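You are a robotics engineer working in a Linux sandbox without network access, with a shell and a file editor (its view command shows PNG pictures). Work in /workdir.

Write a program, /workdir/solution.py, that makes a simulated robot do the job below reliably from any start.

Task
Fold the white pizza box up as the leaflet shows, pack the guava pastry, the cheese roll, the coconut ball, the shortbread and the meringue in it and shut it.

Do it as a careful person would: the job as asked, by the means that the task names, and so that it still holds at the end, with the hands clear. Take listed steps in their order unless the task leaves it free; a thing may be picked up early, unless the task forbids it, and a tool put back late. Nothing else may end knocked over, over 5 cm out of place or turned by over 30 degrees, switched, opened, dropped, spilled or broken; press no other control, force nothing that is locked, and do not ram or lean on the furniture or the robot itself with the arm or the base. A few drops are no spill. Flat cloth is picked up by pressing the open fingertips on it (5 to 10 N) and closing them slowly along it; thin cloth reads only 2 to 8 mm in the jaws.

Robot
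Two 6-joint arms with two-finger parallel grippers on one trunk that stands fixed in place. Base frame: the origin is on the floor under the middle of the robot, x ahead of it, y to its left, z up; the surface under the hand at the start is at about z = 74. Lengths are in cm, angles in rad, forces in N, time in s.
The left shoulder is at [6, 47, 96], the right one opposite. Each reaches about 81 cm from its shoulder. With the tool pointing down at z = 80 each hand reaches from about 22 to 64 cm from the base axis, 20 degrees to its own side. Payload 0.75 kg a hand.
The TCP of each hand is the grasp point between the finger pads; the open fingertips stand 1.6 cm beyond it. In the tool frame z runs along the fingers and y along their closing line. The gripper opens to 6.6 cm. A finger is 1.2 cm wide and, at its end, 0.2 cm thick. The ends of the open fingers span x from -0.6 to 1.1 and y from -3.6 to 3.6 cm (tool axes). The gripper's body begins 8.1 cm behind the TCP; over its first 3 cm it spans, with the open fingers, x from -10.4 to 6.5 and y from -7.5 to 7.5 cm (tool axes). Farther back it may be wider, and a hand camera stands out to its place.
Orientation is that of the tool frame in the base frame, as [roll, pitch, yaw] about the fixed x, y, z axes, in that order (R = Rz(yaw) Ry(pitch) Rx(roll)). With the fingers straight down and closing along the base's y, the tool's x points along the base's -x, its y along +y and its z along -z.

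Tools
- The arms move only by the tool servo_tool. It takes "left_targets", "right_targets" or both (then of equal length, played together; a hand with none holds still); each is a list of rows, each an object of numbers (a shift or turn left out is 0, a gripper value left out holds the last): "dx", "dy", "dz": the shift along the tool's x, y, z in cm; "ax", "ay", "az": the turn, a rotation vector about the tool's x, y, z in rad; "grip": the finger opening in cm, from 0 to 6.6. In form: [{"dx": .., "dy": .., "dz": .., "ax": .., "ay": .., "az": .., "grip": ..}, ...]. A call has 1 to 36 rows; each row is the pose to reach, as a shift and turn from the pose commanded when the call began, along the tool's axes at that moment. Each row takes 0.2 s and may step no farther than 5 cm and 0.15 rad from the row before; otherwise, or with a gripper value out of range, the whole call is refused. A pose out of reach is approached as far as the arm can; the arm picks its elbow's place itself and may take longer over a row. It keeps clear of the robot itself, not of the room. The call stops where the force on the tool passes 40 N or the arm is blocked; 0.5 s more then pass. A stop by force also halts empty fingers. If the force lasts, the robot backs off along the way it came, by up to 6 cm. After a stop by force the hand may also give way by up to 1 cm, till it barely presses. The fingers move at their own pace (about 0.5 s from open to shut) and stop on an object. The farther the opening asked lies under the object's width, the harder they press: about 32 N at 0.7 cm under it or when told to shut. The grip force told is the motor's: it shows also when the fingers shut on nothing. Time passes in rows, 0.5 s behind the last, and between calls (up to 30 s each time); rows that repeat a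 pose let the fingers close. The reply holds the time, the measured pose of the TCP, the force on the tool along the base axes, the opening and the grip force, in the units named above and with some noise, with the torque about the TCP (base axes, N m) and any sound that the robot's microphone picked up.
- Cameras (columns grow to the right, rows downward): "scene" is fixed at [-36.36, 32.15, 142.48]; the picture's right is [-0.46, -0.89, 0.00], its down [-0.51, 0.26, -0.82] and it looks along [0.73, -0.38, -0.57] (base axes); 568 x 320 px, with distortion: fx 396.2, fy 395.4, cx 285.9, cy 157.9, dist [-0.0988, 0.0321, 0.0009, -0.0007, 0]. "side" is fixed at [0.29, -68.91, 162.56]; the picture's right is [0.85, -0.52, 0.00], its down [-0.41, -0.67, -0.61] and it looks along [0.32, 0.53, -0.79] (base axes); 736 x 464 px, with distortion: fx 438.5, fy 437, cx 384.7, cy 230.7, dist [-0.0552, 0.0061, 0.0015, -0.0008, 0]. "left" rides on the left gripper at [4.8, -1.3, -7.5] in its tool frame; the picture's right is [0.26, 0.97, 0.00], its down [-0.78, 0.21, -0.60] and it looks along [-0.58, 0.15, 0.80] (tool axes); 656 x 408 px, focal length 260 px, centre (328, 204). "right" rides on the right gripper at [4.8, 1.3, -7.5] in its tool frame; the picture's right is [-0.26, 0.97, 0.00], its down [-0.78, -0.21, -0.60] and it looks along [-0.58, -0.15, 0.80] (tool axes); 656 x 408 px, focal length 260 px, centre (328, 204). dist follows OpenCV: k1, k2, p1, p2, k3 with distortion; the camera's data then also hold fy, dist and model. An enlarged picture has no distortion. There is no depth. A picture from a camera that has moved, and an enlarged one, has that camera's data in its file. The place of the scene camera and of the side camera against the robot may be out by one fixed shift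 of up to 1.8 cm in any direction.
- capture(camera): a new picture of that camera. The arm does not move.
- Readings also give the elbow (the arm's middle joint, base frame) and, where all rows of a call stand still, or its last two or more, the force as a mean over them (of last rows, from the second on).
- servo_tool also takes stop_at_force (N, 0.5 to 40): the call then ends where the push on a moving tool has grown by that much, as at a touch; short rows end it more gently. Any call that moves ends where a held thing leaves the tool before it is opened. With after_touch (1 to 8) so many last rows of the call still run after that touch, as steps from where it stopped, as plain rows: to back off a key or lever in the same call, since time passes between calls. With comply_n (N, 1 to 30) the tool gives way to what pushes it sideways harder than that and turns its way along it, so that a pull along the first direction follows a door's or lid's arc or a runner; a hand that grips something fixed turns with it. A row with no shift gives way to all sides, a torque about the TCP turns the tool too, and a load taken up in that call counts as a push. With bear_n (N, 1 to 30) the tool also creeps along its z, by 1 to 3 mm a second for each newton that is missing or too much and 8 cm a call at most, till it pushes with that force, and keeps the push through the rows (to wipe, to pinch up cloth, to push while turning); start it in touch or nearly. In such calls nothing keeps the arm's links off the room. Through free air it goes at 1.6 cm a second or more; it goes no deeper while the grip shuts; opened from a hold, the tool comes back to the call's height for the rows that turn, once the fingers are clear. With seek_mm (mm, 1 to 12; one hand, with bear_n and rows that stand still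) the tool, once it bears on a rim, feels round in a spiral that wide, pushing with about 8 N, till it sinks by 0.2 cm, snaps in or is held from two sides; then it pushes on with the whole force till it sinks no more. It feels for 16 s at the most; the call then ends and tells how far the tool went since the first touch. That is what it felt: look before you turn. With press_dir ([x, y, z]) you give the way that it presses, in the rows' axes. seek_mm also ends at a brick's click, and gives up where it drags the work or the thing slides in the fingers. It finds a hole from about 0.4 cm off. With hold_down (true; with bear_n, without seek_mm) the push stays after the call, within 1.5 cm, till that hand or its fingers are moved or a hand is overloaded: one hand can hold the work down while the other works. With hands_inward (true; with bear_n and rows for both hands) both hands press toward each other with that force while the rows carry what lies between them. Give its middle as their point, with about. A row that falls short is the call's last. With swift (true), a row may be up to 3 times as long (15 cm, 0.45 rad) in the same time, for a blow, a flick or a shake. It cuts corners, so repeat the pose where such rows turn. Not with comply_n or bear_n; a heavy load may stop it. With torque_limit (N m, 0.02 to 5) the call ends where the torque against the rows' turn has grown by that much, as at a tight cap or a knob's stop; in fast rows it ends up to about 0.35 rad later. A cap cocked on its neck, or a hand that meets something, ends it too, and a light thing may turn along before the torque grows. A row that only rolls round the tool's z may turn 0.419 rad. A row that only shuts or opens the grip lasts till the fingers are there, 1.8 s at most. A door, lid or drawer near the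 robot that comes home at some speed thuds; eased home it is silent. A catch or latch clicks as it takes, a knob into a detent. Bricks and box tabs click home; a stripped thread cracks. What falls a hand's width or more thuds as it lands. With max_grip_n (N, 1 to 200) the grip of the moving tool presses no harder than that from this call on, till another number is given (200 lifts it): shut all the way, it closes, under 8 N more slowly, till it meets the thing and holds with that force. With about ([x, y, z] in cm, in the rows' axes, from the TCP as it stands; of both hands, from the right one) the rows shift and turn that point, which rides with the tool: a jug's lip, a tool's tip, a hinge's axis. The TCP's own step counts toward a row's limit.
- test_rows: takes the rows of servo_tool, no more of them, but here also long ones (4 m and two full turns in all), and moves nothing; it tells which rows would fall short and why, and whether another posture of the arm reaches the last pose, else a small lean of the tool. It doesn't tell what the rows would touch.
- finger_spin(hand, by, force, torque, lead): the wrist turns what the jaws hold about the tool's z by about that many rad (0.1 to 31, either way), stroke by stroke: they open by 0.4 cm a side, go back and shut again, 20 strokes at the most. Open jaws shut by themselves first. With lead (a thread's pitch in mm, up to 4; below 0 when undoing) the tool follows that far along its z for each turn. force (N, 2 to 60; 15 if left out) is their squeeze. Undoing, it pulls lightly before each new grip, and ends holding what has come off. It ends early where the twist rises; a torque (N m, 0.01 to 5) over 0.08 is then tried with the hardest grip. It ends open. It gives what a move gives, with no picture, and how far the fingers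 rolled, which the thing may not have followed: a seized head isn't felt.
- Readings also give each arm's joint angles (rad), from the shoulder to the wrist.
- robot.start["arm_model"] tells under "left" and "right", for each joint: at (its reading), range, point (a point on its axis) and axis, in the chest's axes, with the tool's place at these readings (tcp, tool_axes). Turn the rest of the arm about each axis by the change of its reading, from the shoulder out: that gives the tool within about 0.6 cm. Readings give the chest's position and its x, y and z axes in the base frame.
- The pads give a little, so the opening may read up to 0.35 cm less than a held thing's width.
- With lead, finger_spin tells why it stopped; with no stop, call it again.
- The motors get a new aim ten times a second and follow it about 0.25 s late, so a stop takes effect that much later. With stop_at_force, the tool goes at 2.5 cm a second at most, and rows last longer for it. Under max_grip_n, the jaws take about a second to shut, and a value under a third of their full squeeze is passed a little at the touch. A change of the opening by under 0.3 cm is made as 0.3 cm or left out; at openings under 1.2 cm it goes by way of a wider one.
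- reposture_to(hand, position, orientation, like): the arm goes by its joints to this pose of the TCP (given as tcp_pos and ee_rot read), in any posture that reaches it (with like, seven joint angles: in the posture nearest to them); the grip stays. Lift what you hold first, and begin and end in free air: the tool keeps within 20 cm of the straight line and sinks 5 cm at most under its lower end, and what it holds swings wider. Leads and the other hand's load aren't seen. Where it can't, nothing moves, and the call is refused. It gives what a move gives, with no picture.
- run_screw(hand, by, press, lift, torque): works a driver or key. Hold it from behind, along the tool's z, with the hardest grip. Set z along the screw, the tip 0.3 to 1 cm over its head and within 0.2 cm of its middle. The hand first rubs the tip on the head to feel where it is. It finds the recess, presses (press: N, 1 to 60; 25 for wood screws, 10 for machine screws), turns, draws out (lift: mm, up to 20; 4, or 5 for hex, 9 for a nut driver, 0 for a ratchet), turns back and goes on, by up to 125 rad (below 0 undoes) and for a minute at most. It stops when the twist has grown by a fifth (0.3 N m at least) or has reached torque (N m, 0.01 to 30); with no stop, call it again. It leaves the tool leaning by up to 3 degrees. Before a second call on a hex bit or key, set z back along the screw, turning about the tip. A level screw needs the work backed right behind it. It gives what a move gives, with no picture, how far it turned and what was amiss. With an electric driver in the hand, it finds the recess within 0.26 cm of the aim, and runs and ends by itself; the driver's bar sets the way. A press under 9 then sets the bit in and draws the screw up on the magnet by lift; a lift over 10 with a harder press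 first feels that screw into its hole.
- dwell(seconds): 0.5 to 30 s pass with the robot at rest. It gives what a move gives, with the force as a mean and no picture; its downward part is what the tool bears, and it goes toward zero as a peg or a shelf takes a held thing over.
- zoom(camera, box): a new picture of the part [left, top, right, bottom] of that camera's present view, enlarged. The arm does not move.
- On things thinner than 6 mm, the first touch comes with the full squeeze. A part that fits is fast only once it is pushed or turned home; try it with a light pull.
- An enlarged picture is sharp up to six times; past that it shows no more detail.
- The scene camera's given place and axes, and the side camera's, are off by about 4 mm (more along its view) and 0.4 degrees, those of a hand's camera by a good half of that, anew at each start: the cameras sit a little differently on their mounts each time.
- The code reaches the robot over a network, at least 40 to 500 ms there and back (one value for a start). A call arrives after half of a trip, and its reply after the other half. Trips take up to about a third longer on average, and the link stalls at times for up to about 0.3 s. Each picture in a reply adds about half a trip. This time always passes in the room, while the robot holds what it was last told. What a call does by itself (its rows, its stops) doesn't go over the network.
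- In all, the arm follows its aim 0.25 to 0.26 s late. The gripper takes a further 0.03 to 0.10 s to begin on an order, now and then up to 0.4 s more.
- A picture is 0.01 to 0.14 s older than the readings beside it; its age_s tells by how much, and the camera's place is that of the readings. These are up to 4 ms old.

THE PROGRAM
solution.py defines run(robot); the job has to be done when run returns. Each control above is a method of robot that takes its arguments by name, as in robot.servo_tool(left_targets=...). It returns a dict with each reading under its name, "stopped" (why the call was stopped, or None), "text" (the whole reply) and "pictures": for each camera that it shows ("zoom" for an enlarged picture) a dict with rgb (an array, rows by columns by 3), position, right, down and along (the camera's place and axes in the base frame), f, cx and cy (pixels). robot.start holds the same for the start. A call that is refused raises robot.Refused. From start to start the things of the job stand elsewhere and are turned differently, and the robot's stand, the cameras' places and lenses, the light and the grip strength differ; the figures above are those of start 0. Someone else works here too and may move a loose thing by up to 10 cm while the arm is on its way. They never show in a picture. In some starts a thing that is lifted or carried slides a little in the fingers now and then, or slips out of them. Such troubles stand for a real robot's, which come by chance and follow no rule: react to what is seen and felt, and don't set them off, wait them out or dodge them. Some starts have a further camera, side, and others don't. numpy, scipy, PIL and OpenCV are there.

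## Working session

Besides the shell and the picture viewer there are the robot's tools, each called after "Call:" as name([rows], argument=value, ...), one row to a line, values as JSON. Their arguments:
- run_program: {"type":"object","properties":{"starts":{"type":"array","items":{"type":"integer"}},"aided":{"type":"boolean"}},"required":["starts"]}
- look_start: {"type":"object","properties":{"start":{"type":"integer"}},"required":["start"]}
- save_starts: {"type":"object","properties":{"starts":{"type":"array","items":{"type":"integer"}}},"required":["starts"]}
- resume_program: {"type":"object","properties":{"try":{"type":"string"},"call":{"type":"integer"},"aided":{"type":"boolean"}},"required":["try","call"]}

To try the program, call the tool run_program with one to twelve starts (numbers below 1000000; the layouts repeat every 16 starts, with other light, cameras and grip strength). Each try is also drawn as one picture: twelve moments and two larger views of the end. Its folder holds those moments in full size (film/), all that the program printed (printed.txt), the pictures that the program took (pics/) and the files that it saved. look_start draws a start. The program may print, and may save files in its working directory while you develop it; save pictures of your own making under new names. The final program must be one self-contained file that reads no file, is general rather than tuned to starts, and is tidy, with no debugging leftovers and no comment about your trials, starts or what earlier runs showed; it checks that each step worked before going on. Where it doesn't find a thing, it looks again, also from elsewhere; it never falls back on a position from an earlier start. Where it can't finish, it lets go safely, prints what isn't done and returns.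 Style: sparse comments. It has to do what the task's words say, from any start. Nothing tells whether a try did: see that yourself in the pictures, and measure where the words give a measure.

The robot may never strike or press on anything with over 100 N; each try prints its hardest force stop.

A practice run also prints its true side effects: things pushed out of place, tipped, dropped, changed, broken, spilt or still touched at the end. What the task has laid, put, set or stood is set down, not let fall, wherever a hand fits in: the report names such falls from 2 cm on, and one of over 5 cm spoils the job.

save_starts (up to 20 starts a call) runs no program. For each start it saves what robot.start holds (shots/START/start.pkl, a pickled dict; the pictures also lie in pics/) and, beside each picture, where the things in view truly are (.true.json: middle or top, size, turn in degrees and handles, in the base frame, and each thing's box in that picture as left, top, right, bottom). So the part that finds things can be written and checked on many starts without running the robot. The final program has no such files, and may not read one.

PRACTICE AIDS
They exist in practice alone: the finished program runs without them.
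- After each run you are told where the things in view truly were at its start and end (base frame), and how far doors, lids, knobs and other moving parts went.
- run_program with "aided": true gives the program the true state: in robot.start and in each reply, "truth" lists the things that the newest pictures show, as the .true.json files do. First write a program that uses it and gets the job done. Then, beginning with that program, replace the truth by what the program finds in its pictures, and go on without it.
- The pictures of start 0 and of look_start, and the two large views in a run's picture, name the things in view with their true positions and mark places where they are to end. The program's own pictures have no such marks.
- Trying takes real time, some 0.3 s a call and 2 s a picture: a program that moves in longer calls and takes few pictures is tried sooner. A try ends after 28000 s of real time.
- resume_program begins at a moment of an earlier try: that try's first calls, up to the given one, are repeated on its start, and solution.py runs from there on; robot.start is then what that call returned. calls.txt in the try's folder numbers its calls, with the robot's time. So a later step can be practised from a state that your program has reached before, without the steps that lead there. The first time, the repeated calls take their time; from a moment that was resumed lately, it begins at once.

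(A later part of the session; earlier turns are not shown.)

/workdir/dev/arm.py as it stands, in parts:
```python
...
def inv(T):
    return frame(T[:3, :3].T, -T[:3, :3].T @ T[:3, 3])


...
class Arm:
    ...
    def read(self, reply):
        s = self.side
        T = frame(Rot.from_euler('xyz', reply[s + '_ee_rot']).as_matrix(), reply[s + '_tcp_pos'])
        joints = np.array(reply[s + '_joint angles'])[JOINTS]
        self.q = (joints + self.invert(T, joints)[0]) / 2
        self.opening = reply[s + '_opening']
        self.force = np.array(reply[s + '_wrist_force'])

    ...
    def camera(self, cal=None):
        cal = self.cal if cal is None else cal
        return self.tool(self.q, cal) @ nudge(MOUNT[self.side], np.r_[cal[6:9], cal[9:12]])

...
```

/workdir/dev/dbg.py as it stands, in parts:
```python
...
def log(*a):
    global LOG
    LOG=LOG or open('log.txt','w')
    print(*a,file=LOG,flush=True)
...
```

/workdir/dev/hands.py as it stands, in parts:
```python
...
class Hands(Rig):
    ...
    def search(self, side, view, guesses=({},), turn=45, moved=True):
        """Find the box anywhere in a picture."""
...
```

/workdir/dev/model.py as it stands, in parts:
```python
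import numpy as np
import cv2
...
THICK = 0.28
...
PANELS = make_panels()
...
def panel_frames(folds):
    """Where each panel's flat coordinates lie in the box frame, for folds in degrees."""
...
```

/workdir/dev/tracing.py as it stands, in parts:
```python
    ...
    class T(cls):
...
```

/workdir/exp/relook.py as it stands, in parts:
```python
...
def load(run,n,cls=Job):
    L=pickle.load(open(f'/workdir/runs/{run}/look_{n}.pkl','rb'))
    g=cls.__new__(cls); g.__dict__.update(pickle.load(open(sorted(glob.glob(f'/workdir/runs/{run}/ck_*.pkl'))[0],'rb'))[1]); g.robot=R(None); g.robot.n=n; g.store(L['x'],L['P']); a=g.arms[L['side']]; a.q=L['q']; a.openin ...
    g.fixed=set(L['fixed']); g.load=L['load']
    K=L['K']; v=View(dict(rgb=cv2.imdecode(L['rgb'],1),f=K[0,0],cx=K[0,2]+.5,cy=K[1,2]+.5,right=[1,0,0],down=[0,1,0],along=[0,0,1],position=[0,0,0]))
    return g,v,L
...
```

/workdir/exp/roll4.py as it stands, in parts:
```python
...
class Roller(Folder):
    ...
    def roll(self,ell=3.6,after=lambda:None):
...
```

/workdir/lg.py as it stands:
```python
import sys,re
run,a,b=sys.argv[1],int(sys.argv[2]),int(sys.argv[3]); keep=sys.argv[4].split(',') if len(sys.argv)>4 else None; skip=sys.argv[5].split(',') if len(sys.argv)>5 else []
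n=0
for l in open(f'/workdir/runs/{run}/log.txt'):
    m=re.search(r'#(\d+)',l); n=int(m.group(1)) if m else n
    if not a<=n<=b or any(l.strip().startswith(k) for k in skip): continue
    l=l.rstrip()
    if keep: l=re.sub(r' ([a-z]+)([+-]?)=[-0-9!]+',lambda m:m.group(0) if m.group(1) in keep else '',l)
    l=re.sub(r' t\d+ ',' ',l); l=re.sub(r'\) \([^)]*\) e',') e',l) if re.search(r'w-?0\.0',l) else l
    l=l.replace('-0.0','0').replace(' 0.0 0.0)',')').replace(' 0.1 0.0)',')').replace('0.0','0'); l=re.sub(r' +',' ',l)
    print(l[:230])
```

```bash
cd /workdir; for r in 36@568-600 41@598-630 46@507-545 35@728-760; do s=${r%@*}; ab=${r#*@}; echo == $s; python3 lg.py 051_start$s ${ab%-*} ${ab#*-} back,lid,flap,wing,bear spot,NO | cut -c1-200; done; for r in 36@395-403 41@509-517 46@377-385 35@547-555; do s=${r%@*}; ab=${r#*@}; echo == $s; python3 lg.py 051_start$s ${ab%-*} ${ab#*-} back,lid,flap,wing,bear spot,NO | cut -c1-200; done
```

```text
== 36
DONE packing the pastries #570 r (-4.1 -17.8 14.2) (-8.3 -22.9 14.1) e(0 0.1 0.2) F(1 1 3) w6.58/0 box(32.3 -11.2 2.0) wing-=36 lid=8 flap=77 bear-=81 back=21 wing+=83 bear+=82
 ok r #572 n306 s0.93 u1 at(31.7 -12.0 0.5) off(-0.6 -0.8 -1.5) back=21 flap=78 bear+=74!82
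anchor (-90, 30, 90) #574 l (-0.2 9.2 5.3) e(0.3 0.1 -0.1) F(0 2 19) w07/0 box(32.3 -11.2 2.0) bear-=81
behind #575 r (0.2 -35.6 4.3) e(0.2 0.2 -0.6) F(-3 1 4) w00/24 box(32.3 -11.2 2.0) flap=77 lid=8
over #576 r (0 -3.0 17.4) e(0 -0.1 0.4) F(-4 -4 1) w00/25 box(32.3 -11.2 2.0) lid=28 flap=77 wing+=83 wing-=36
wings #577 r (0.1 2.7 11.8) e(0.1 0 0.6) F(-5 -7 2) w00/25 box(32.3 -11.2 2.0) lid=61 flap=77 wing+=87 wing-=26
tucked #578 l (-0.2 8.2 9.4) e(0.2 0.2 -0.2) F(-5 9 1) w06/0 box(32.3 -11.2 2.0) flap=98 lid=61 wing+=87 wing-=26
lowered #579 r (0.4 4.1 7.8) e(0.4 0.1 0.9) F(-4 -6 2) w00/26 box(32.5 -11.4 1.0) flap=96 lid=78 wing+=87
lowered #580 r (-0.2 2.9 11.0) e(-0.2 -0.1 0.3) F(5 5 -4) w00/25 box(32.5 -11.8 1.0) flap=92 lid=67 wing+=87 wing-=20
lowered #581 r (0.6 3.9 8.2) e(0.6 -0.1 1.2) F(-6 -14 14) w00/25 box(33.1 -11.8 1.0) flap=90 lid=78 wing+=87
lowered #582 r (0.2 2.6 10.8) e(0.2 -0.3 0.2) F(5 4 -4) w00/26 box(33.0 -12.2 1.0) flap=92 lid=69 wing+=87 wing-=18
lowered #583 r (0.8 3.6 8.2) e(0.8 -0.4 1.3) F(-7 -19 16) w00/26 box(33.2 -12.1 1.0) flap=88 lid=79 wing+=87
lowered #584 r (0.1 2.5 10.8) e(0.1 -0.4 0.1) F(6 4 -5) w00/24 box(33.1 -12.4 1.0) flap=92 lid=70 wing+=87 wing-=17
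pressed #586 r (0.7 4.8 7.8) e(0.7 0.7 2.1) F(-1 -4 24) w00/25 box(33.7 -11.2 0) lid=82 flap=72 wing+=87 wing-=2
shut #588 r (-0.1 -1.4 25.6) (-0.1 -7.1 22.4) e(-0.1 -0.4 0.3) F(0 -0 -4) w6.57/0 box(33.2 -11.9 1.0) flap=59 lid=51 wing+=83
== 41
 ok r #600 n313 s0.93 u1 at(31.9 -9.9 5.0) off(0.7 -0.4 0) back=15!19 wing-=38
DONE packing the pastries #600 r (-4.9 -1.0 18.1) (0.1 -5.3 18.1) e(0.1 -0.4 -0.7) F(-4 -6 -1) w6.60/0 box(31.2 -9.5 5.0) bear-=81 back=19 bear+=81
 ok r #602 n336 s0.96 u0 at(32.0 -9.7 4.5) off(0.8 -0.2 -0.5) back=16!19 lid=17!11 wing-=39!36
anchor (-90, 30, 90) #604 l (-0.4 9.1 5.3) e(0.1 0 -0.1) F(-2 3 18) w00/6 box(31.3 -9.5 5.0) bear-=81
behind #605 r (0.4 -36.0 5.1) e(0.4 -0.3 0.1) F(-3 2 2) w00/17 box(31.3 -9.5 5.0) flap=85 lid=11
over #606 r (0.2 -3.2 16.9) e(0.2 -0.3 -0.2) F(-5 -4 2) w00/16 box(31.3 -9.5 5.0) lid=31 flap=85 wing+=36 wing-=36
wings #607 r (0.7 2.6 11.6) e(0.7 -0.1 0.5) F(-3 -4 6) w00/16 box(31.8 -9.7 7.0 0.5 3.0) lid=62 flap=85 wing+=24 wing-=22
tucked #608 l (-0.3 8.3 9.6) e(0.2 0.2 0) F(-3 9 1) w00/6 box(31.7 -9.3 7.0 0.2 1.0) flap=102 lid=63 wing+=23 wing-=21
lowered #609 r (1.1 3.5 7.1) e(1.1 -0.5 0.1) F(-1 -5 5) w00/16 box(32.3 -9.6 7.0) flap=104 lid=81
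pressed #611 r (0.6 3.3 5.0) e(0.6 -0.8 -0.7) F(5 3 5) w00/17 box(32.2 -9.7 7.0) lid=90 flap=91
shut #613 r (-0.1 -1.2 25.2) (-0.1 -6.9 22.0) e(-0.1 -0.2 -0.2) F(-0 -1 -3) w6.60/0 box(32.7 -9.7 6.0) flap=85 lid=51 wing-=-4 wing+=12
TROUBLE shutting the lid: Unfinished('the box is not to be seen') #626 r (-6.1 -1.5 28.7) (-6.6 -8.1 28.7) e(0 0 -0.3) F(-3 -5 -3) w6.60/0 box(32.7 -9.7 6.0) flap=85 wing-=-4 lid=51 wing+=12 bear-=86 
== 46
 ok r #507 n365 s0.98 u1 at(32.0 -14.3 0.2) off(1.0 -0.1 0.2) bear+=82
 ok r #509 n314 s0.84 u0 at(32.1 -14.3 0) off(1.1 -0.1 0)
DONE packing the pastries #509 r (-2.0 -5.2 18.9) (4.1 -2.8 18.9) e(-0.1 -0.1 0.1) F(-5 -3 -0) w6.57/0 box(31.0 -14.2 0) bear+=82 bear-=80 back=18 lid=13
 ok r #511 n286 s0.98 u1 at(32.2 -14.2 -0.3) off(1.2 0 -0.3) back=16 flap=100!84 wing-=80
anchor (-90, 30, 90) #513 l (-0.6 8.9 5.4) e(-0.1 -0.2 0.1) F(-4 7 18) w00/7 box(31.0 -14.2 0) bear-=80 bear+=82
behind #514 r (0.6 -36.1 5.3) e(0.6 -0.3 0.4) F(-3 3 4) w00/0 box(31.0 -14.2 0) flap=84 lid=13
over #515 r (0.1 -3.1 16.7) e(0.1 -0.2 -0.3) F(-3 -3 2) w00/0 box(31.0 -14.2 0) lid=37 flap=84 wing+=83 wing-=82
wings #516 r (1.8 0.3 14.9) e(0) F(2 -3 6) w00/0 box(32.6 -13.3 3.0) lid=42 flap=84 wing+=83 wing-=82 stopped in row 11 (right hand): the force on the tool passed its limit at 49 N (the readings are f
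tucked #517 l (0.9 7.5 13.1) e(1.4 -0.5 3.5) F(-3 8 -0) w00/7 box(32.6 -13.3 3.0) flap=84 lid=42 wing+=83 wing-=82
lowered #518 r (1.7 3.1 14.7) e(0) F(1 1 0) w00/0 box(33.0 -10.4 1.0) flap=119 lid=43 wing+=83 wing-=82 stopped in row 6 (right hand): the force on the tool passed its limit at 40 N (the readings are 
pressed #520 r (2.6 4.4 13.7) (2.6 4.2 13.6) e(0) F(1 -1 5) w0.17/1 box(33.8 -8.1 -1.0) lid=43 flap=84 wing+=83 wing-=81 back=90 stopped in row 12 (right hand): the force on the tool passed its limit 
shut #522 r (-0.2 -1.4 26.1) (-0.2 -7.0 22.7) e(-0.2 -0.3 0.7) F(-1 0 -3) w6.60/0 box(33.7 -6.0 -5.0) flap=83 lid=22 wing-=81
TROUBLE shutting the lid: Unfinished('the box is not to be seen') #535 r (-6.3 2.5 28.9) (-6.3 -4.1 29.0) e(-0.2 0.1 0) F(-2 -6 -3) w6.60/0 box(33.7 -6.0 -5.0) flap=83 wing-=81 lid=20 wing+=83 bear-=8
== 35
DONE packing the pastries #730 r (-3.6 -17.8 14.3) (-7.6 -23.1 14.2) e(0.3 0.1 0.3) F(0 0 3) w6.57/0 box(31.9 -10.4 1.0) wing-=83 flap=83 lid=13 bear-=80 back=18 wing+=82 bear+=84
 ok r #732 n331 s0.97 u4 at(32.0 -11.0 -0.5) off(0.1 -0.6 -1.5) back=19 flap=83
anchor (-90, 30, 90) #734 l (-0.2 9.3 5.2) e(0.2 0.2 -0.2) F(-1 3 18) w03/0 box(31.9 -10.4 1.0) bear-=80 bear+=84
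behind #735 r (0.7 -35.9 5.1) e(0.7 -0.2 0.1) F(-3 2 3) w00/26 box(31.9 -10.4 1.0) flap=83 lid=13
over #736 r (0.2 -3.3 17.0) e(0.2 -0.4 0) F(-5 -5 0) w00/26 box(31.9 -10.4 1.0) lid=33 flap=83 wing+=81 wing-=83
wings #737 r (0.7 0.9 16.0) e(0) F(2 -0 4) w00/0 box(32.3 -10.2 1.0 0.9 5.0) lid=42 flap=83 wing+=80 wing-=84 stopped in row 11 (right hand): the force on the tool passed its limit at 42 N (the readin
tucked #738 l (1.0 7.5 12.7) e(1.5 -0.5 3.1) F(-4 7 0) w03/0 box(32.0 -8.8 -3.0) flap=83 lid=40 wing+=80 wing-=83
lowered #739 r (2.1 3.7 15.3) e(0) F(1 0 3) w03/1 box(33.2 -6.2 -3.0) flap=116 lid=42 wing+=79 wing-=84 stopped in row 6 (right hand): the force on the tool passed its limit at 40 N (the readings are 
pressed #741 r (2.5 4.5 14.6) e(0) F(3 2 -2) w00/0 box(33.8 -4.5 -6.0) lid=41 flap=83 wing+=78 wing-=84 stopped in row 12 (right hand): the force on the tool passed its limit at 40 N (the readings are
shut #743 r (0 -1.2 25.3) (0 -6.9 22.0) e(0 -0.1 0) F(1 -0 -4) w6.57/0 box(34.2 -3.1 -9.0) flap=83 lid=25 wing-=83
TROUBLE shutting the lid: Unfinished('the box is not to be seen') #756 r (-6.0 -0.7 29.0) (-6.0 -7.2 29.1) e(-0.1) F(-3 -6 -2) w6.54/0 box(34.2 -3.1 -9.0) flap=83 wing-=83 lid=20 wing+=77 bear-=85 bac
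== 36
anchor (0, 12, 105) #395 l (-4.5 -1.1 0.3) e(0.5 -0.1 -0.2) F(7 -17 21) w00/26 box(32.3 -11.4 1.0) bear-=81 flap=76 wing+=83
pinched #396 r (4.8 -32.5 1.6) (4.8 -32.7 1.6) e(-0.2 0.2 -0.1) F(0 -0 5) w0.18/33 box(32.3 -11.4 1.0) flap=89 bear-=81 wing+=83
lifted #397 r (4.9 -7.8 23.8) (4.9 -7.9 23.9) e(-0.1 0.2 -0.2) F(-11 -12 -6) w0.18/33 box(32.3 -11.3 1.0) flap=49 bear-=88 back=75 wing+=83 lid=20
raised #400 r (5.5 -21.2 13.7) (5.4 -25.0 19.0) e(0.5 0.1 0.3) F(-5 -4 0) w6.58/0 box(32.3 -11.3 2.0) flap=77 wing+=83 lid=8 bear-=81
 ok r #403 n320 s0.93 u1 at(31.7 -12.0 0.5) off(-0.6 -0.7 -1.5) back=22 lid=6 flap=78 bear+=72!82
DONE raising the lid #403 r (-1.7 -3.4 27.4) (-1.9 -10 27.4) e(0.3 -0.3 0.4) F(5 5 2) w6.58/0 box(32.3 -11.3 2.0) bear-=81 lid=8 flap=77 bear+=82 back=21 wing-=36 wing+=83
== 41
anchor (-90, 12, 90) #509 l (-4.7 -1.1 0.4) e(0.3 -0.1 0) F(0 -5 24) w00/18 box(31.3 -9.5 5.0) bear-=81 flap=87 wing+=35
pinched #510 r (5.0 -32.7 1.7) (5.0 -32.9 1.7) e(0 0 0.1) F(2 -1 6) w0.20/24 box(31.3 -9.5 5.0) flap=90 bear-=81 wing+=35
lifted #511 r (5.0 -8.1 23.7) (5.0 -8.3 23.8) e(0 0 -0.5) F(-9 -11 -4) w0.20/24 box(31.3 -9.5 5.0) flap=38 bear-=88 back=67 lid=30
raised #514 r (5.0 -21.6 14.9) (5.0 -26.4 19.5) e(0) F(0 -1 -3) w6.60/0 box(31.2 -9.5 5.0) flap=85 wing+=36 lid=11
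 ok r #517 n348 s0.97 u2 at(32.1 -9.8 4.3) off(0.9 -0.3 -0.7) back=14!19 lid=20!11 flap=83
DONE raising the lid #517 r (-2.0 -2.7 27.1) (-2.0 -9.3 27.1) e(0 0.2 0.1) F(6 6 2) w6.60/0 box(31.2 -9.5 5.0) bear-=81 lid=11 flap=85 bear+=81 back=19 wing-=36
== 46
anchor (0, 20, 90) #377 l (-4.6 -0.8 0.4) e(0.4 0.2 -0.1) F(-6 14 27) w00/20 box(31.1 -14.1 0) flap=83 bear-=79 wing+=83
pinched #378 r (5.2 -32.7 1.7) (5.2 -32.9 1.7) e(0.2) F(2 0 4) w0.20/29 box(31.1 -14.1 0) flap=89 wing+=83 bear-=79
lifted #379 r (5.2 -8.2 23.6) (5.2 -8.3 23.7) e(0.2 -0.1 -0.5) F(-8 -10 -3) w0.20/29 box(31.1 -14.2 0) flap=42 bear-=87 back=64 wing+=83
raised #382 r (5.1 -21.3 14.1) (5.1 -25.7 19.1) e(0.1 0.1 0) F(-0 -0 -3) w6.60/0 box(31.0 -14.2 0) flap=84 wing+=83 lid=13
 ok r #385 n346 s0.94 u3 at(32.2 -14.2 -0.3) off(1.2 0 -0.3) back=20 lid=10 flap=85 bear+=79!82
DONE raising the lid #385 r (-2.1 -2.6 26.8) (-2.0 -9.2 26.9) e(0 0.1 -0.1) F(3 4 1) w6.60/0 box(31.0 -14.2 0) bear-=80 wing-=82 lid=13 bear+=82 flap=84 back=18 wing+=83
== 35
anchor (-90, 12, 90) #547 l (-4.6 -0.9 0.3) e(0.4 0.1 -0.2) F(1 -2 25) w00/26 box(32.0 -10.3 1.0) bear-=80 flap=82 wing+=82
pinched #548 r (4.9 -32.6 1.6) (4.9 -32.8 1.6) e(-0.1 0.1 -0.1) F(0 1 4) w0.18/32 box(32.0 -10.3 1.0) flap=89 bear-=80 wing+=82
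lifted #549 r (5.1 -8.1 23.5) (5.1 -8.2 23.7) e(0.1 0 -0.5) F(-6 -12 -3) w0.18/33 box(31.9 -10.4 0) flap=42 bear-=88 back=66 wing+=82
raised #552 r (4.9 -21.3 13.9) (4.9 -25.6 18.9) e(-0.1 0.1 -0.2) F(-1 -2 -2) w6.57/0 box(31.9 -10.4 1.0) flap=83 wing+=82 lid=13
 ok r #555 n349 s0.96 u4 at(32.1 -10.9 -0.7) off(0.2 -0.5 -1.7) back=21 lid=8!13 flap=82 wing+=80
DONE raising the lid #555 r (-2.4 -2.8 26.8) (-2.3 -9.4 26.9) e(-0.1 0 -0.1) F(5 6 2) w6.57/0 box(31.9 -10.4 1.0) bear-=80 wing-=83 lid=13 flap=83 bear+=84 back=18 wing+=82
```

```bash
cd /workdir; for r in 36@229-386 46@283-368; do s=${r%@*}; ab=${r#*@}; echo == $s; python3 lg.py 051_start$s ${ab%-*} ${ab#*-} wing,flap spot,close,up,carried,dragged | sed -E 's/\([^)]*\) \([^)]*\) e\([^)]*\) F\([^)]*\)//; s/box\([^)]*\)//; s/at\([^)]*\) //' | cut -c1-110 | head -75; done
```

```text
== 36
 ok r #230 n124 s0.98 u0 off(-0.8 -1.1 -0.7)
 ok r #234 n126 s0.98 u0 off(-1.0 -1.1 -0.6)
 ok r #236 n326 s0.75 u0 off(-1.0 -1.0 -0.7)
tilt #238 r  w3.13/0 
 ok r #241 n330 s0.75 u1 off(-1.0 -1.0 -1.5) wing-=12!0
tilt #243 r  w3.12/0 
 ok r #246 n325 s0.73 u0 off(-1.0 -1.1 -0.7) wing-=11!0
tilt #248 r  w3.38/0 
 ok r #251 n331 s0.75 u1 off(-1.1 -1.0 -0.8) wing-=9!1
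tilt #253 r  w3.23/0 
 ok r #256 n334 s0.77 u0 off(-1.0 -1.1 -0.9) wing-=8!0
tilt #258 r  w3.17/0 
 ok r #261 n347 s0.77 u0 off(-1.0 -1.0 -0.8) wing-=7!1
tilt #263 r  w3.58/0 
 ok r #266 n332 s0.75 u0 off(-1.0 -1.1 -0.9) wing-=7!1
tilt #268 r  w3.55/0 
 NO r #271 n332 s0.65 u5 off(-0.9 -1.4 -1.2) wing-=21!1
 NO r #271 n332 s0.68 u2 off(-0.9 -1.3 -1.0) wing-=17!1
 NO r #271 n331 s0.65 u5 off(-0.9 -1.4 -1.2) wing-=21!1
 ok r #273 n543 s0.97 u4 off(-0.9 -1.0 -0.9) wing-=4
 ok r #275 n316 s0.74 u0 off(-1.0 -1.0 -0.7) wing-=4!1
tilt #277 r  w3.31/0 
 NO r #280 n321 s0.71 u0 off(-1.0 -1.1 -0.7) wing-=12!1
 NO r #280 n321 s0.71 u0 off(-1.0 -1.1 -0.7) wing-=12!1
 NO r #280 n321 s0.71 u0 off(-1.0 -1.1 -0.7) wing-=12!1
 ok r #282 n534 s0.97 u4 off(-0.9 -1.1 -0.8) wing-=3
 ok r #284 n336 s0.75 u1 off(-1.0 -1.0 -0.6)
tilt #286 r  w4.59/4  wing-=66
 ok r #289 n326 s0.77 u3 off(-1.0 -1.1 -1.7) wing-=36
sweep 2.9 133 #290 r  w1.98/0  wing-=137
 ok r #293 n360 s0.76 u4 off(-0.9 -1.1 -1.5) wing-=70
flatten 4.7 #294 r  w1.76/0  wing-=159
 NO r #297 n338 s0.61 u1 off(-1.0 -1.2 -1.2) wing-=77!35
 ok r #297 n357 s0.74 u2 off(-1.0 -1.2 -1.2) wing-=82!35
 ok r #299 n204 s0.75 u1 off(-0.9 -1.0 -1.0) wing-=82!35
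tilt #301 r  w5.69/9  wing+=35 wing-=36
 ok r #304 n214 s0.77 u0 off(-0.9 -1.0 -1.2) wing+=15 wing-=82!36
 ok r #306 n98 s0.97 u2 off(-1.0 -0.9 -0.8) wing-=80!36
tilt #308 r  w4.32/6  wing+=86 wing-=36
 ok r #311 n137 s0.82 u1 off(-0.8 -0.9 -0.7) wing+=45 wing-=42!36
sweep 3.4 133 #313 r  w2.33/0  wing+=137 wing-=36
 ok r #316 n138 s0.84 u1 off(-0.9 -0.9 -1.0) wing+=73 wing-=41!36
flatten 4.7 #317 r  w1.45/0  wing+=164 wing-=36
 NO r #320 n108 s0.63 u0 off(-1.0 -0.9 -1.0) wing+=74!83 wing-=39!36
 NO r #320 n109 s0.65 u0 off(-1.0 -0.9 -1.0) wing+=74!83 wing-=39!36
 NO r #320 n108 s0.64 u1 off(-1.0 -0.8 -1.0) wing+=74!83 wing-=39!36
 ok r #322 n521 s0.87 u1 off(-1.0 -1.1 -1.2) wing+=80 wing-=36
 ok r #324 n74 s0.97 u1 off(-0.9 -0.9 -1.1) wing+=84
tilt #326 r  w4.86/8  flap=70 wing+=83 wing-=36
 ok r #329 n124 s0.81 u1 off(-1.0 -1.1 -1.4) flap=39!33
sweep 3.0 133 #330 r  w2.13/0  flap=137 wing+=83 wing-=36
 ok r #333 n94 s0.85 u1 off(-0.9 -1.2 -1.2) flap=74
flatten 4.7 #334 r  w1.63/0  flap=162 wing+=83 wing-=36
 NO r #337 n27 s1.00 u0 off(-0.9 -0.9 -1.1) flap=91!35
 NO r #337 n27 s1.00 u0 off(-0.9 -0.9 -1.1) flap=91!35
 NO r #337 n28 s0.24 u0 off(-7.7 -4.5 13.1) flap=91!35
 ok r #339 n474 s0.83 u7 off(-0.9 -1.1 -1.2) flap=60
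 NO r #341 n66 s0.20 u0 off(-0.9 -1.1 -1.0) flap=60!35
 NO r #341 n66 s0.20 u0 off(-0.9 -1.1 -1.0) flap=60!35
 NO r #341 n84 s0.15 u1 off(-1.2 -4.9 -0.4) flap=60!35
 ok r #343 n471 s0.85 u1 off(-0.8 -1.1 -1.3) flap=58
 NO r #345 n70 s0.18 u0 off(-1.0 -1.1 -1.0) flap=57!35
 NO r #345 n71 s0.18 u0 off(-1.0 -1.1 -1.0) flap=57!35
 NO r #345 n81 s0.14 u2 off(-1.1 -4.7 -0.4) flap=57!35
 ok r #347 n505 s0.94 u0 off(-0.9 -1.0 -1.2)
sweep 3.6 133 #349 r  w2.56/0  flap=29 wing+=83 wing-=36
 NO r #352 n98 s0.69 u4 off(-1.0 -1.5 -1.3) flap=45!28
 NO r #352 n99 s0.69 u4 off(-1.0 -1.5 -1.3) flap=46!28
 NO r #352 n85 s0.16 u2 off(-1.1 -4.9 -0.7) flap=63!28
 ok r #354 n578 s0.96 u2 off(-0.8 -1.0 -1.5) flap=57
 NO r #356 n67 s0.16 u0 off(-0.7 -1.3 -1.8) flap=57!28
 NO r #356 n68 s0.16 u0 off(-0.8 -1.3 -1.8) flap=57!28
 NO r #356 n90 s0.16 u2 off(-1.1 -5.0 -0.7) flap=57!28
 ok r #358 n500 s0.96 u1 off(-0.8 -1.0 -1.7)
 NO r #360 n71 s0.16 u1 off(-0.7 -1.4 -1.6) flap=55!28
== 46
 ok r #284 n137 s0.98 u0 off(1.1 -0.1 0.3)
 ok r #288 n134 s0.98 u0 off(1.2 -0.1 0.4)
 ok r #290 n335 s0.75 u1 off(1.0 0 0.4)
tilt #292 r  w3.63/0  wing-=6
 ok r #295 n359 s0.73 u2 off(1.0 -0.1 -0.4) wing-=12!6
tilt #297 r  w4.79/6  wing-=79
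 ok r #300 n403 s0.75 u1 off(1.1 0 0.1) wing-=39
sweep 3.1 133 #301 r  w6.04/0  wing-=34 stopped in row 16 (right hand): the force on the tool passed its limit
 ok r #305 n362 s0.74 u2 off(1.1 -0.1 0.3) wing-=79!29
flatten 4.7 #306 r  w1.62/0  wing-=18
 NO r #309 n323 s0.69 u0 off(1.0 0 0.5) wing-=85!18
 NO r #309 n324 s0.69 u0 off(1.0 0 0.5) wing-=85!18
 NO r #309 n323 s0.69 u7 off(0.3 0.1 0.4) wing-=85!18
 ok r #311 n542 s0.99 u2 off(1.1 0 0.4) wing-=17
 ok r #313 n353 s0.75 u1 off(1.0 0.1 0.5)
tilt #315 r  w4.03/5  wing-=92
 ok r #318 n383 s0.73 u1 off(1.0 0 0.4) wing-=45
sweep 3.4 133 #319 r  w2.34/0  wing-=135
 ok r #322 n388 s0.76 u3 off(1.1 0 -0.5) wing-=68
flatten 4.7 #323 r  w1.35/0  wing-=164
 ok r #326 n382 s0.74 u1 off(1.1 -0.1 0.6) wing-=86!82
 ok r #328 n245 s0.75 u0 off(1.2 0.1 0.4) wing-=86!82
tilt #330 r  w5.58/10  wing+=46 wing-=82
 ok r #333 n242 s0.76 u0 off(1.3 0.1 0.2) wing+=21 wing-=86!82
tilt #335 r  w3.27/0  wing+=109 wing-=82
 ok r #338 n126 s1.00 u1 off(1.2 0.1 -0.2) wing+=58 wing-=86!82
flatten 4.3 #339 r  w1.29/0  wing+=163 wing-=82
 ok r #342 n152 s1.00 u3 off(1.2 0 -0.5) wing+=83 wing-=86!82
 ok r #344 n71 s0.98 u0 off(1.2 0.1 -0.4) wing-=86!82
tilt #346 r  w4.59/7  flap=64 wing+=83 wing-=82
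 ok r #349 n67 s1.00 u3 off(1.1 0.1 -0.3) flap=33 wing-=86!82
sweep 2.8 133 #350 r  w1.88/0  flap=133 wing+=83 wing-=82
 NO r #353 n75 s0.13 u0 off(0.8 -1.3 0.3) flap=51!70 wing-=86!82
 ok r #353 n92 s0.91 u4 off(1.1 0 -0.2) flap=71 wing-=86!82
flatten 4.7 #354 r  w1.32/0  flap=164 wing+=83 wing-=82
 ok r #357 n98 s0.96 u0 off(1.0 0 -0.2) flap=84 wing-=86!82
 ok r #359 n128 s0.97 u1 off(1.1 -0.1 0)
ear #360 r  w2.90/0  wing+=83
 ok r #362 n102 s0.98 u0 off(1.0 0 0.6) wing-=86
 ok r #364 n242 s0.89 u3 off(0.9 0.1 0.3) wing-=82
ear #365 r  w2.90/0  wing-=82
 ok r #367 n244 s0.87 u2 off(0.9 0.1 0.9)
DONE creasing the wings and the flap #367 r  w6.60/0  wing-=82
```

```bash
cd /workdir; grep -h "^flatten" runs/051_*/log.txt | sed -E 's/\([^)]*\) \([^)]*\) e/ e/; s/box\([^)]*\)//' | awk '{s=""; for(i=1;i<=NF;i++) if($i ~ /=/){split($i,a,"="); if(a[2]>100) s=s" "$i}; for(i=1;i<=NF;i++) if($i ~ /^w[0-9]/) w=$i; print $2,$3,w,s}' | column -c 200; cat exp/relook.py; cat exp/ds.py; python3 exp/relook.py 36@241 36@297 36@320 36@341
```

```text
import sys; sys.path[:0]=['/workdir/dev']
import dbg,util,time,pickle,glob,re
from tracing import *
from job import *
dbg.LOG=sys.stdout
class R:
    def __init__(s,st): s.start=st; s.n=0
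CK={}
def load(run,n,cls=Job):
    L=pickle.load(open(f'/workdir/runs/{run}/look_{n}.pkl','rb'))
    g=cls.__new__(cls); g.__dict__.update(pickle.load(open(sorted(glob.glob(f'/workdir/runs/{run}/ck_*.pkl'))[0],'rb'))[1]); g.robot=R(None); g.robot.n=n; g.store(L['x'],L['P']); a=g.arms[L['side']]; a.q=L['q']; a.opening=L['w']; g.reply={'truth':L['truth']}
    g.fixed=set(L['fixed']); g.load=L['load']
    K=L['K']; v=View(dict(rgb=cv2.imdecode(L['rgb'],1),f=K[0,0],cx=K[0,2]+.5,cy=K[1,2]+.5,right=[1,0,0],down=[0,1,0],along=[0,0,1],position=[0,0,0]))
    return g,v,L
def tile(ims,c=2,k=1.1):
    ims=[cv2.resize(i,(int(656*k),int(408*k)),interpolation=cv2.INTER_AREA) for i in ims]
    while len(ims)%c: ims.append(ims[0]*0)
    cv2.imwrite('/workdir/v.png',np.vstack([np.hstack(ims[i:i+c]) for i in range(0,len(ims),c)])[...,::-1])
if __name__=='__main__':
    import os; os.chdir('/tmp'); ims=[]
    for a in sys.argv[1:]:
        run,n=a.split('@'); g,v,L=load(run if '_' in run else '051_start'+run,int(n),traced(Job)); t=time.time()
        g.best_fit(L['side'],v,L['guesses']); print(round(time.time()-t,1),g.seen[1]['missing'])
        ims+=[v.rgb,draw(v,g.seen[1]['pose'],g.seen[1]['folds'],2)]
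    tile(ims)
# dataset of looks with the truth carried along from all looks and state lines
import sys; sys.path[:0]=['/workdir/dev','/workdir/exp']
from relook import *
def looks(run):
    out=[]
    for f in sorted(glob.glob(f'/workdir/runs/{run}/look_*.pkl'),key=lambda f:int(f[:-4].split('_')[-1])):
        n=int(f[:-4].split('_')[-1]); L=pickle.load(open(f,'rb')); g,v,L=load(run,n); T=inv(g.box())@g.arms[L['side']].pose()
        out.append(dict(run=run,n=n,side=L['side'],truth=tfolds(L['truth']),box=tbox(L['truth']),tip=T[:3,3],yaw=np.degrees(np.arctan2(T[1,0],T[0,0]))%360-180,lean=np.degrees(np.arccos(-T[2,2]))))
    return out
if __name__=='__main__':
    from multiprocessing import Pool
    D=sum(Pool(2).map(looks,[r.split('/')[-1] for r in sorted(glob.glob('/workdir/runs/051_start*'))]),[]); pickle.dump(D,open('/workdir/exp/ds.pkl','wb')); print(len(D))
    for d in D:
        if d['side']=='right' and abs(abs(d['yaw'])-90)<12 and d['tip'][2]>17 and d['n']>100 and d['lean']<5: print(d['run'][-2:]+'@'+str(d['n']),[round(d['truth'].get(k,-99)) for k in('front','top','inner')],end='; ')
   ok r #241 n336 s0.75 u0 at(40.8 -28.6 -0.5) off(-1.0 -1.0 -1.5) wing-=5!0
0.9 ['inner']
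   ok r #297 n361 s0.73 u2 at(42.1 -29.2 1.8) off(-1.0 -1.3 -1.2) wing-=82!35
2.5 ['inner']
   NO r #320 n108 s0.63 u1 at(40.5 -28.3 1.0) off(-1.0 -0.8 -1.0) wing+=74!83 wing-=39!36
1.9 ['wing-', 'wing+']
   NO r #341 n86 s0.15 u1 at(40.3 -30.0 1.6) off(-1.2 -4.9 -0.4) flap=60!35
0.1 ['flap', 'wing+']bash: column: command not found
```

View /workdir/v.png

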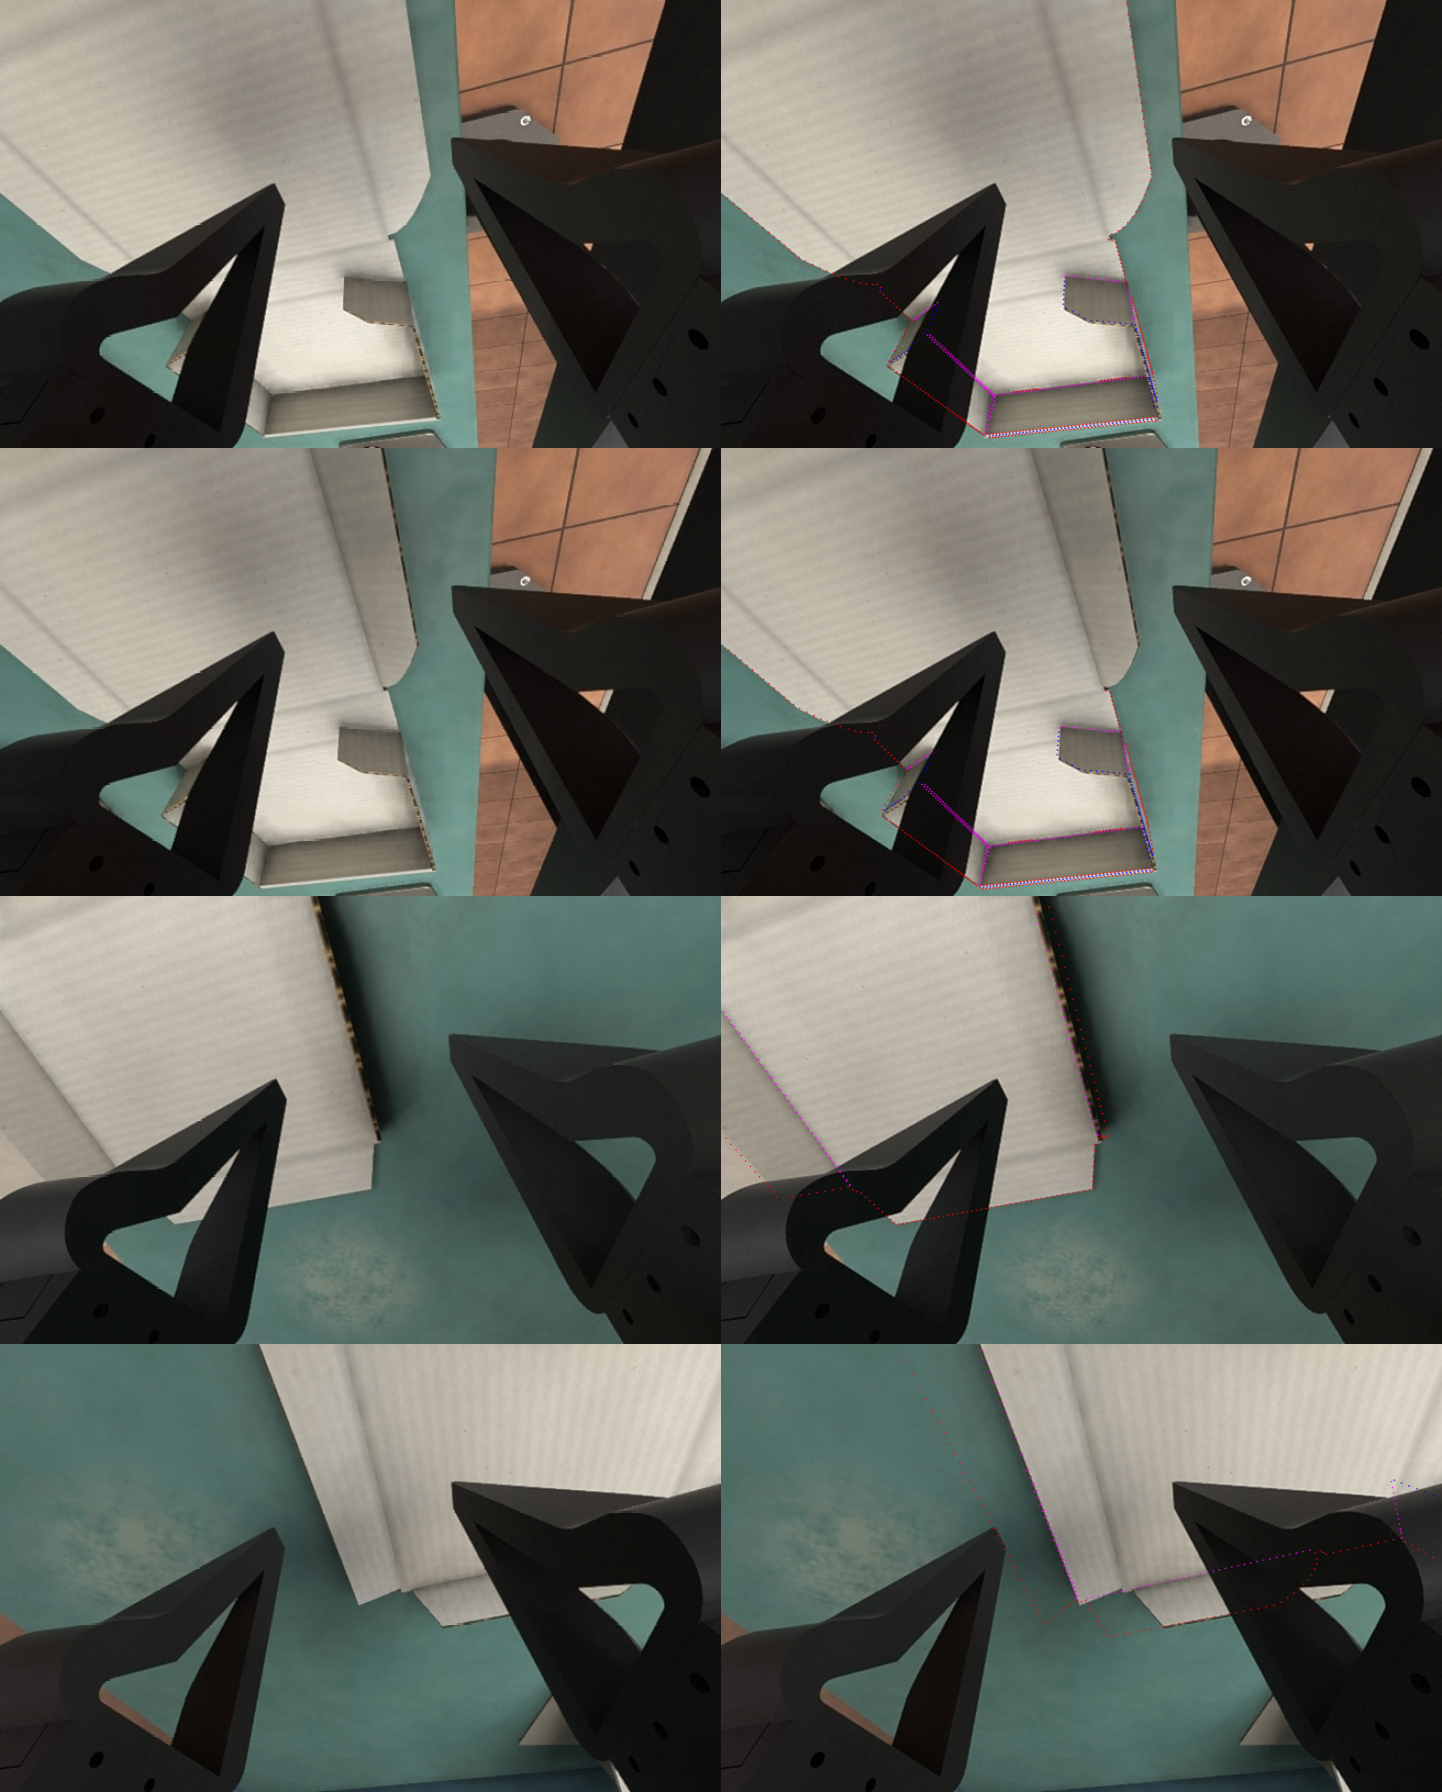

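```bash
cd /workdir; tail -qn1 runs/051_*/log.txt; for r in runs/051_*; do tail -n1 $r/calls.txt | cut -c1-60; done; grep -h "^flatten" runs/051_*/log.txt | awk '{s=""; for(i=1;i<=NF;i++) if($i ~ /=/){split($i,a,"="); if(a[2]>100) s=s" "$i}; for(i=1;i<=NF;i++) if($i ~ /^w[0-9]/) w=$i; printf "%s %s %s; ",$2,w,s}'; nproc; python3 -c "import cv2; print(cv2.__version__, cv2.getNumThreads())"
```

```text
end 14:55:48 3602 cpu 262
end 14:55:56 3603 cpu 301
end 14:54:18 3600 cpu 227
end 14:40:16 2706 cpu 199
end 14:45:19 2964 cpu 138
end 14:55:09 3601 cpu 245
end 14:54:29 3607 cpu 339
end 14:45:09 3007 cpu 247
end 14:55:10 3601 cpu 256
end 14:01:49 448 cpu 26
end 14:35:15 2454 cpu 142
end 14:01:28 332 cpu 18
839 2018.3 s capture
945 2235.1 s servo_tool
764 1945.0 s capture
627 1639.1 s servo_tool
651 1775.3 s servo_tool
901 2146.8 s servo_tool
656 1894.2 s servo_tool
652 1750.7 s servo_tool
834 2130.0 s servo_tool
80 225.3 s servo_tool
561 1309.1 s servo_tool
71 191.1 s servo_tool
4.6 w1.77/0  top=151; 4.3 w1.90/0  top=127; 4.7 w1.26/0  wing-=165; 4.7 w1.32/0  wing+=164; 4.6 w1.23/0 ; 4.7 w1.32/0 ; 4.5 w1.47/0  wing+=163; 4.7 w1.26/0  flap=165; 4.7 w1.38/0  flap=164; 4.3 w1.91/0  top=132; 4.7 w1.76/0  wing-=159; 4.7 w1.45/0  wing+=164; 4.7 w1.63/0  flap=162; 4.7 w1.40/0  flap=158; 4.5 w1.73/0  top=152; 4.5 w1.79/0  top=149; 4.3 w1.71/0  top=152; 3.7 w1.72/0  top=146; 4.7 w1.40/0  wing-=162; 4.7 w1.12/0 ; 4.7 w1.20/0  flap=166; 4.5 w1.76/0  top=150; 4.5 w1.75/0  top=151; 4.7 w1.62/0 ; 4.7 w1.35/0  wing-=164; 4.3 w1.29/0  wing+=163; 4.7 w1.32/0  flap=164; 2
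4.12.0 2
```

```bash
cd /workdir
cat > dev/paint.py <<'E'
from arm import *

NAMES = list(PANELS)


def cut_edges(name):
    """The sides of a panel's outline that are not creases, as pairs of ends."""
    a = np.array(PANELS[name][3])
    ends = np.stack([a, np.roll(a, -1, 0)], 1)
    creases = [v for n, v in PANELS.items() if v[0] and name in (n, v[0])]
    return ends[[all(abs((e - point) @ way).max() > 0.12 for _, point, way, _ in creases) for e in ends]]


CUTS = {name: cut_edges(name) for name in PANELS}


def in_front(P):
    """The part of a polygon that lies before the camera."""
    if P[:, 2].min() >= 1:
        return P
    out = []
    for a, b in zip(P, np.roll(P, -1, 0)):
        out += [a] * int(a[2] >= 1)
        if (a[2] >= 1) != (b[2] >= 1):
            out.append(a + (b - a) * (1 - a[2]) / (b[2] - a[2]))
    return np.array(out).reshape(-1, 3)


class Canvas:
    """The box as a camera would see it: 2k + 1 where the face of panel k shows, 2k + 2 on its cut edges."""

    def __init__(self, K, shape):
        self.K, self.back = K, np.linalg.inv(K)
        self.label, self.near = np.zeros(shape, np.uint8), np.zeros(shape, np.float32)
        self.normals = np.zeros((2 * len(PANELS) + 1, 3))

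    def copy(self):
        new = copy.copy(self)
        new.label, new.near, new.normals = self.label.copy(), self.near.copy(), self.normals.copy()
        return new

    def add(self, pose, folds, names=NAMES):
        F, to_eye = panel_frames(folds), inv(pose)
        for name in names:
            self.panel(name, to_eye @ F[name])
        return self

    def panel(self, name, T):
        k = 2 * NAMES.index(name) + 1
        eye = -T[:3, 3] @ T[:3, :3]
        half = T[:3, 2] * np.copysign(THICK / 2, eye[2])
        flat = np.array(PANELS[name][3]) @ T[:3, :2].T + T[:3, 3]
        solid = np.vstack([in_front(flat + half), in_front(flat - half)])
        self.normals[k] = half / (THICK / 2)
        if len(solid) < 3:
            return
        uv = (solid / solid[:, 2:]) @ self.K[:2].T
        low = np.maximum(np.floor(uv.min(0)), 0).astype(int)
        high = np.minimum(np.ceil(uv.max(0)) + 1, self.label.shape[::-1]).astype(int)
        if (high <= low).any():
            return
        patch = np.zeros((high - low)[::-1], np.uint8)
        cv2.fillConvexPoly(patch, cv2.convexHull(np.round(8 * (uv - low)).astype(np.int32)), k, shift=3)
        for a, b in CUTS[name]:
            if (b - a)[0] * (eye[1] - a[1]) < (b - a)[1] * (eye[0] - a[0]):
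                A, B = np.array([a, b]) @ T[:3, :2].T + T[:3, 3]
                P = in_front(np.array([A + half, B + half, B - half, A - half]))
                if len(P):
                    cv2.fillConvexPoly(patch, np.round(8 * ((P / P[:, 2:]) @ self.K[:2].T - low)).astype(np.int32), k + 1, shift=3)
        nearest, farthest = 1 / solid[:, 2].min(), 1 / solid[:, 2].max()
        near = np.full(patch.shape, nearest, np.float32)
        if abs(eye[2]) > 0.3:
            a, b, c = half @ self.back / (half @ (T[:3, 3] + half))
            near = np.add.outer(np.float32(b * np.arange(low[1], high[1]) + c), np.float32(a * np.arange(low[0], high[0])))
            np.clip(near, farthest, nearest, out=near)
        box = np.s_[low[1]:high[1], low[0]:high[0]]
        shows = (patch > 0) & (near > self.near[box])
        np.copyto(self.label[box], patch, where=shows)
        np.copyto(self.near[box], near, where=shows)
E
sed -i 's/^import numpy as np/import copy\nimport numpy as np/' dev/model.py
cat > exp/ds2.py <<'E'
# looks with full carried truth, and which panel was under test
import sys; sys.path[:0]=['/workdir/dev','/workdir/exp']
from relook import *
D=pickle.load(open('/workdir/exp/ds.pkl','rb')); out=[]
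for run in sorted({d['run'] for d in D}):
    lines=open(f'/workdir/runs/{run}/log.txt').read().split('\n'); tag={}; last=''; fresh=False; notes={}
    for l in lines:
        m=re.search(r'#(\d+)',l)
        if not m: continue
        n=int(m.group(1))
        if l.startswith('   ok') or l.startswith('   NO'):
            tag.setdefault(n,(last,fresh)); fresh=False; tag[n]=tag[n][:2]+(l.startswith('   ok'),)
        elif not l.startswith('   '):
            if not l.startswith('up'): last=l.split()[0]
            fresh=True; notes[n]={k:float(v) for k,v in re.findall(r' ([a-z]+[+-]?)=(-?\d+)',l)}
    full=dict.fromkeys(FOLDS,0.); ds={d['n']:d for d in D if d['run']==run}
    for n in sorted({*ds,*notes}):
        if n in notes and n not in ds: full.update(notes[n])
        if n in ds:
            d=ds[n]; full.update(d['truth']); L=pickle.load(open(f'/workdir/runs/{run}/look_{n}.pkl','rb'))
            d['full']=dict(full); d['after'],d['fresh'],d['ok']=tag[n]; d['est']=dict(zip(FOLDS,L['x'][FOLD])); d['load']=L['load']; out.append(d)
pickle.dump(out,open('/workdir/exp/ds2.pkl','wb'))
from collections import Counter; print(Counter((d['after'],d['fresh']) for d in out))
E
python3 exp/ds2.py
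```

```text
Counter({('carried', False): 190, ('tilt', True): 143, ('carried', True): 121, ('sweep', True): 80, ('learn', True): 72, ('free', True): 67, ('DONE', True): 56, ('TROUBLE', False): 53, ('sprung', True): 51, ('ear', True): 49, ('survey', True): 48, ('ear', False): 39, ('sprung', False): 38, ('flatten', False): 32, ('tilt', False): 32, ('DONE', False): 29, ('flatten', True): 27, ('sweep', False): 25, ('', False): 24, ('TROUBLE', True): 22, ('shut', False): 20, ('learn', False): 18, ('free', False): 12, ('down', True): 5, ('down', False): 5, ('raised', True): 4, ('shut', True): 4, ('dragged', True): 3, ('dragged', False): 3, ('close', True): 1})
```

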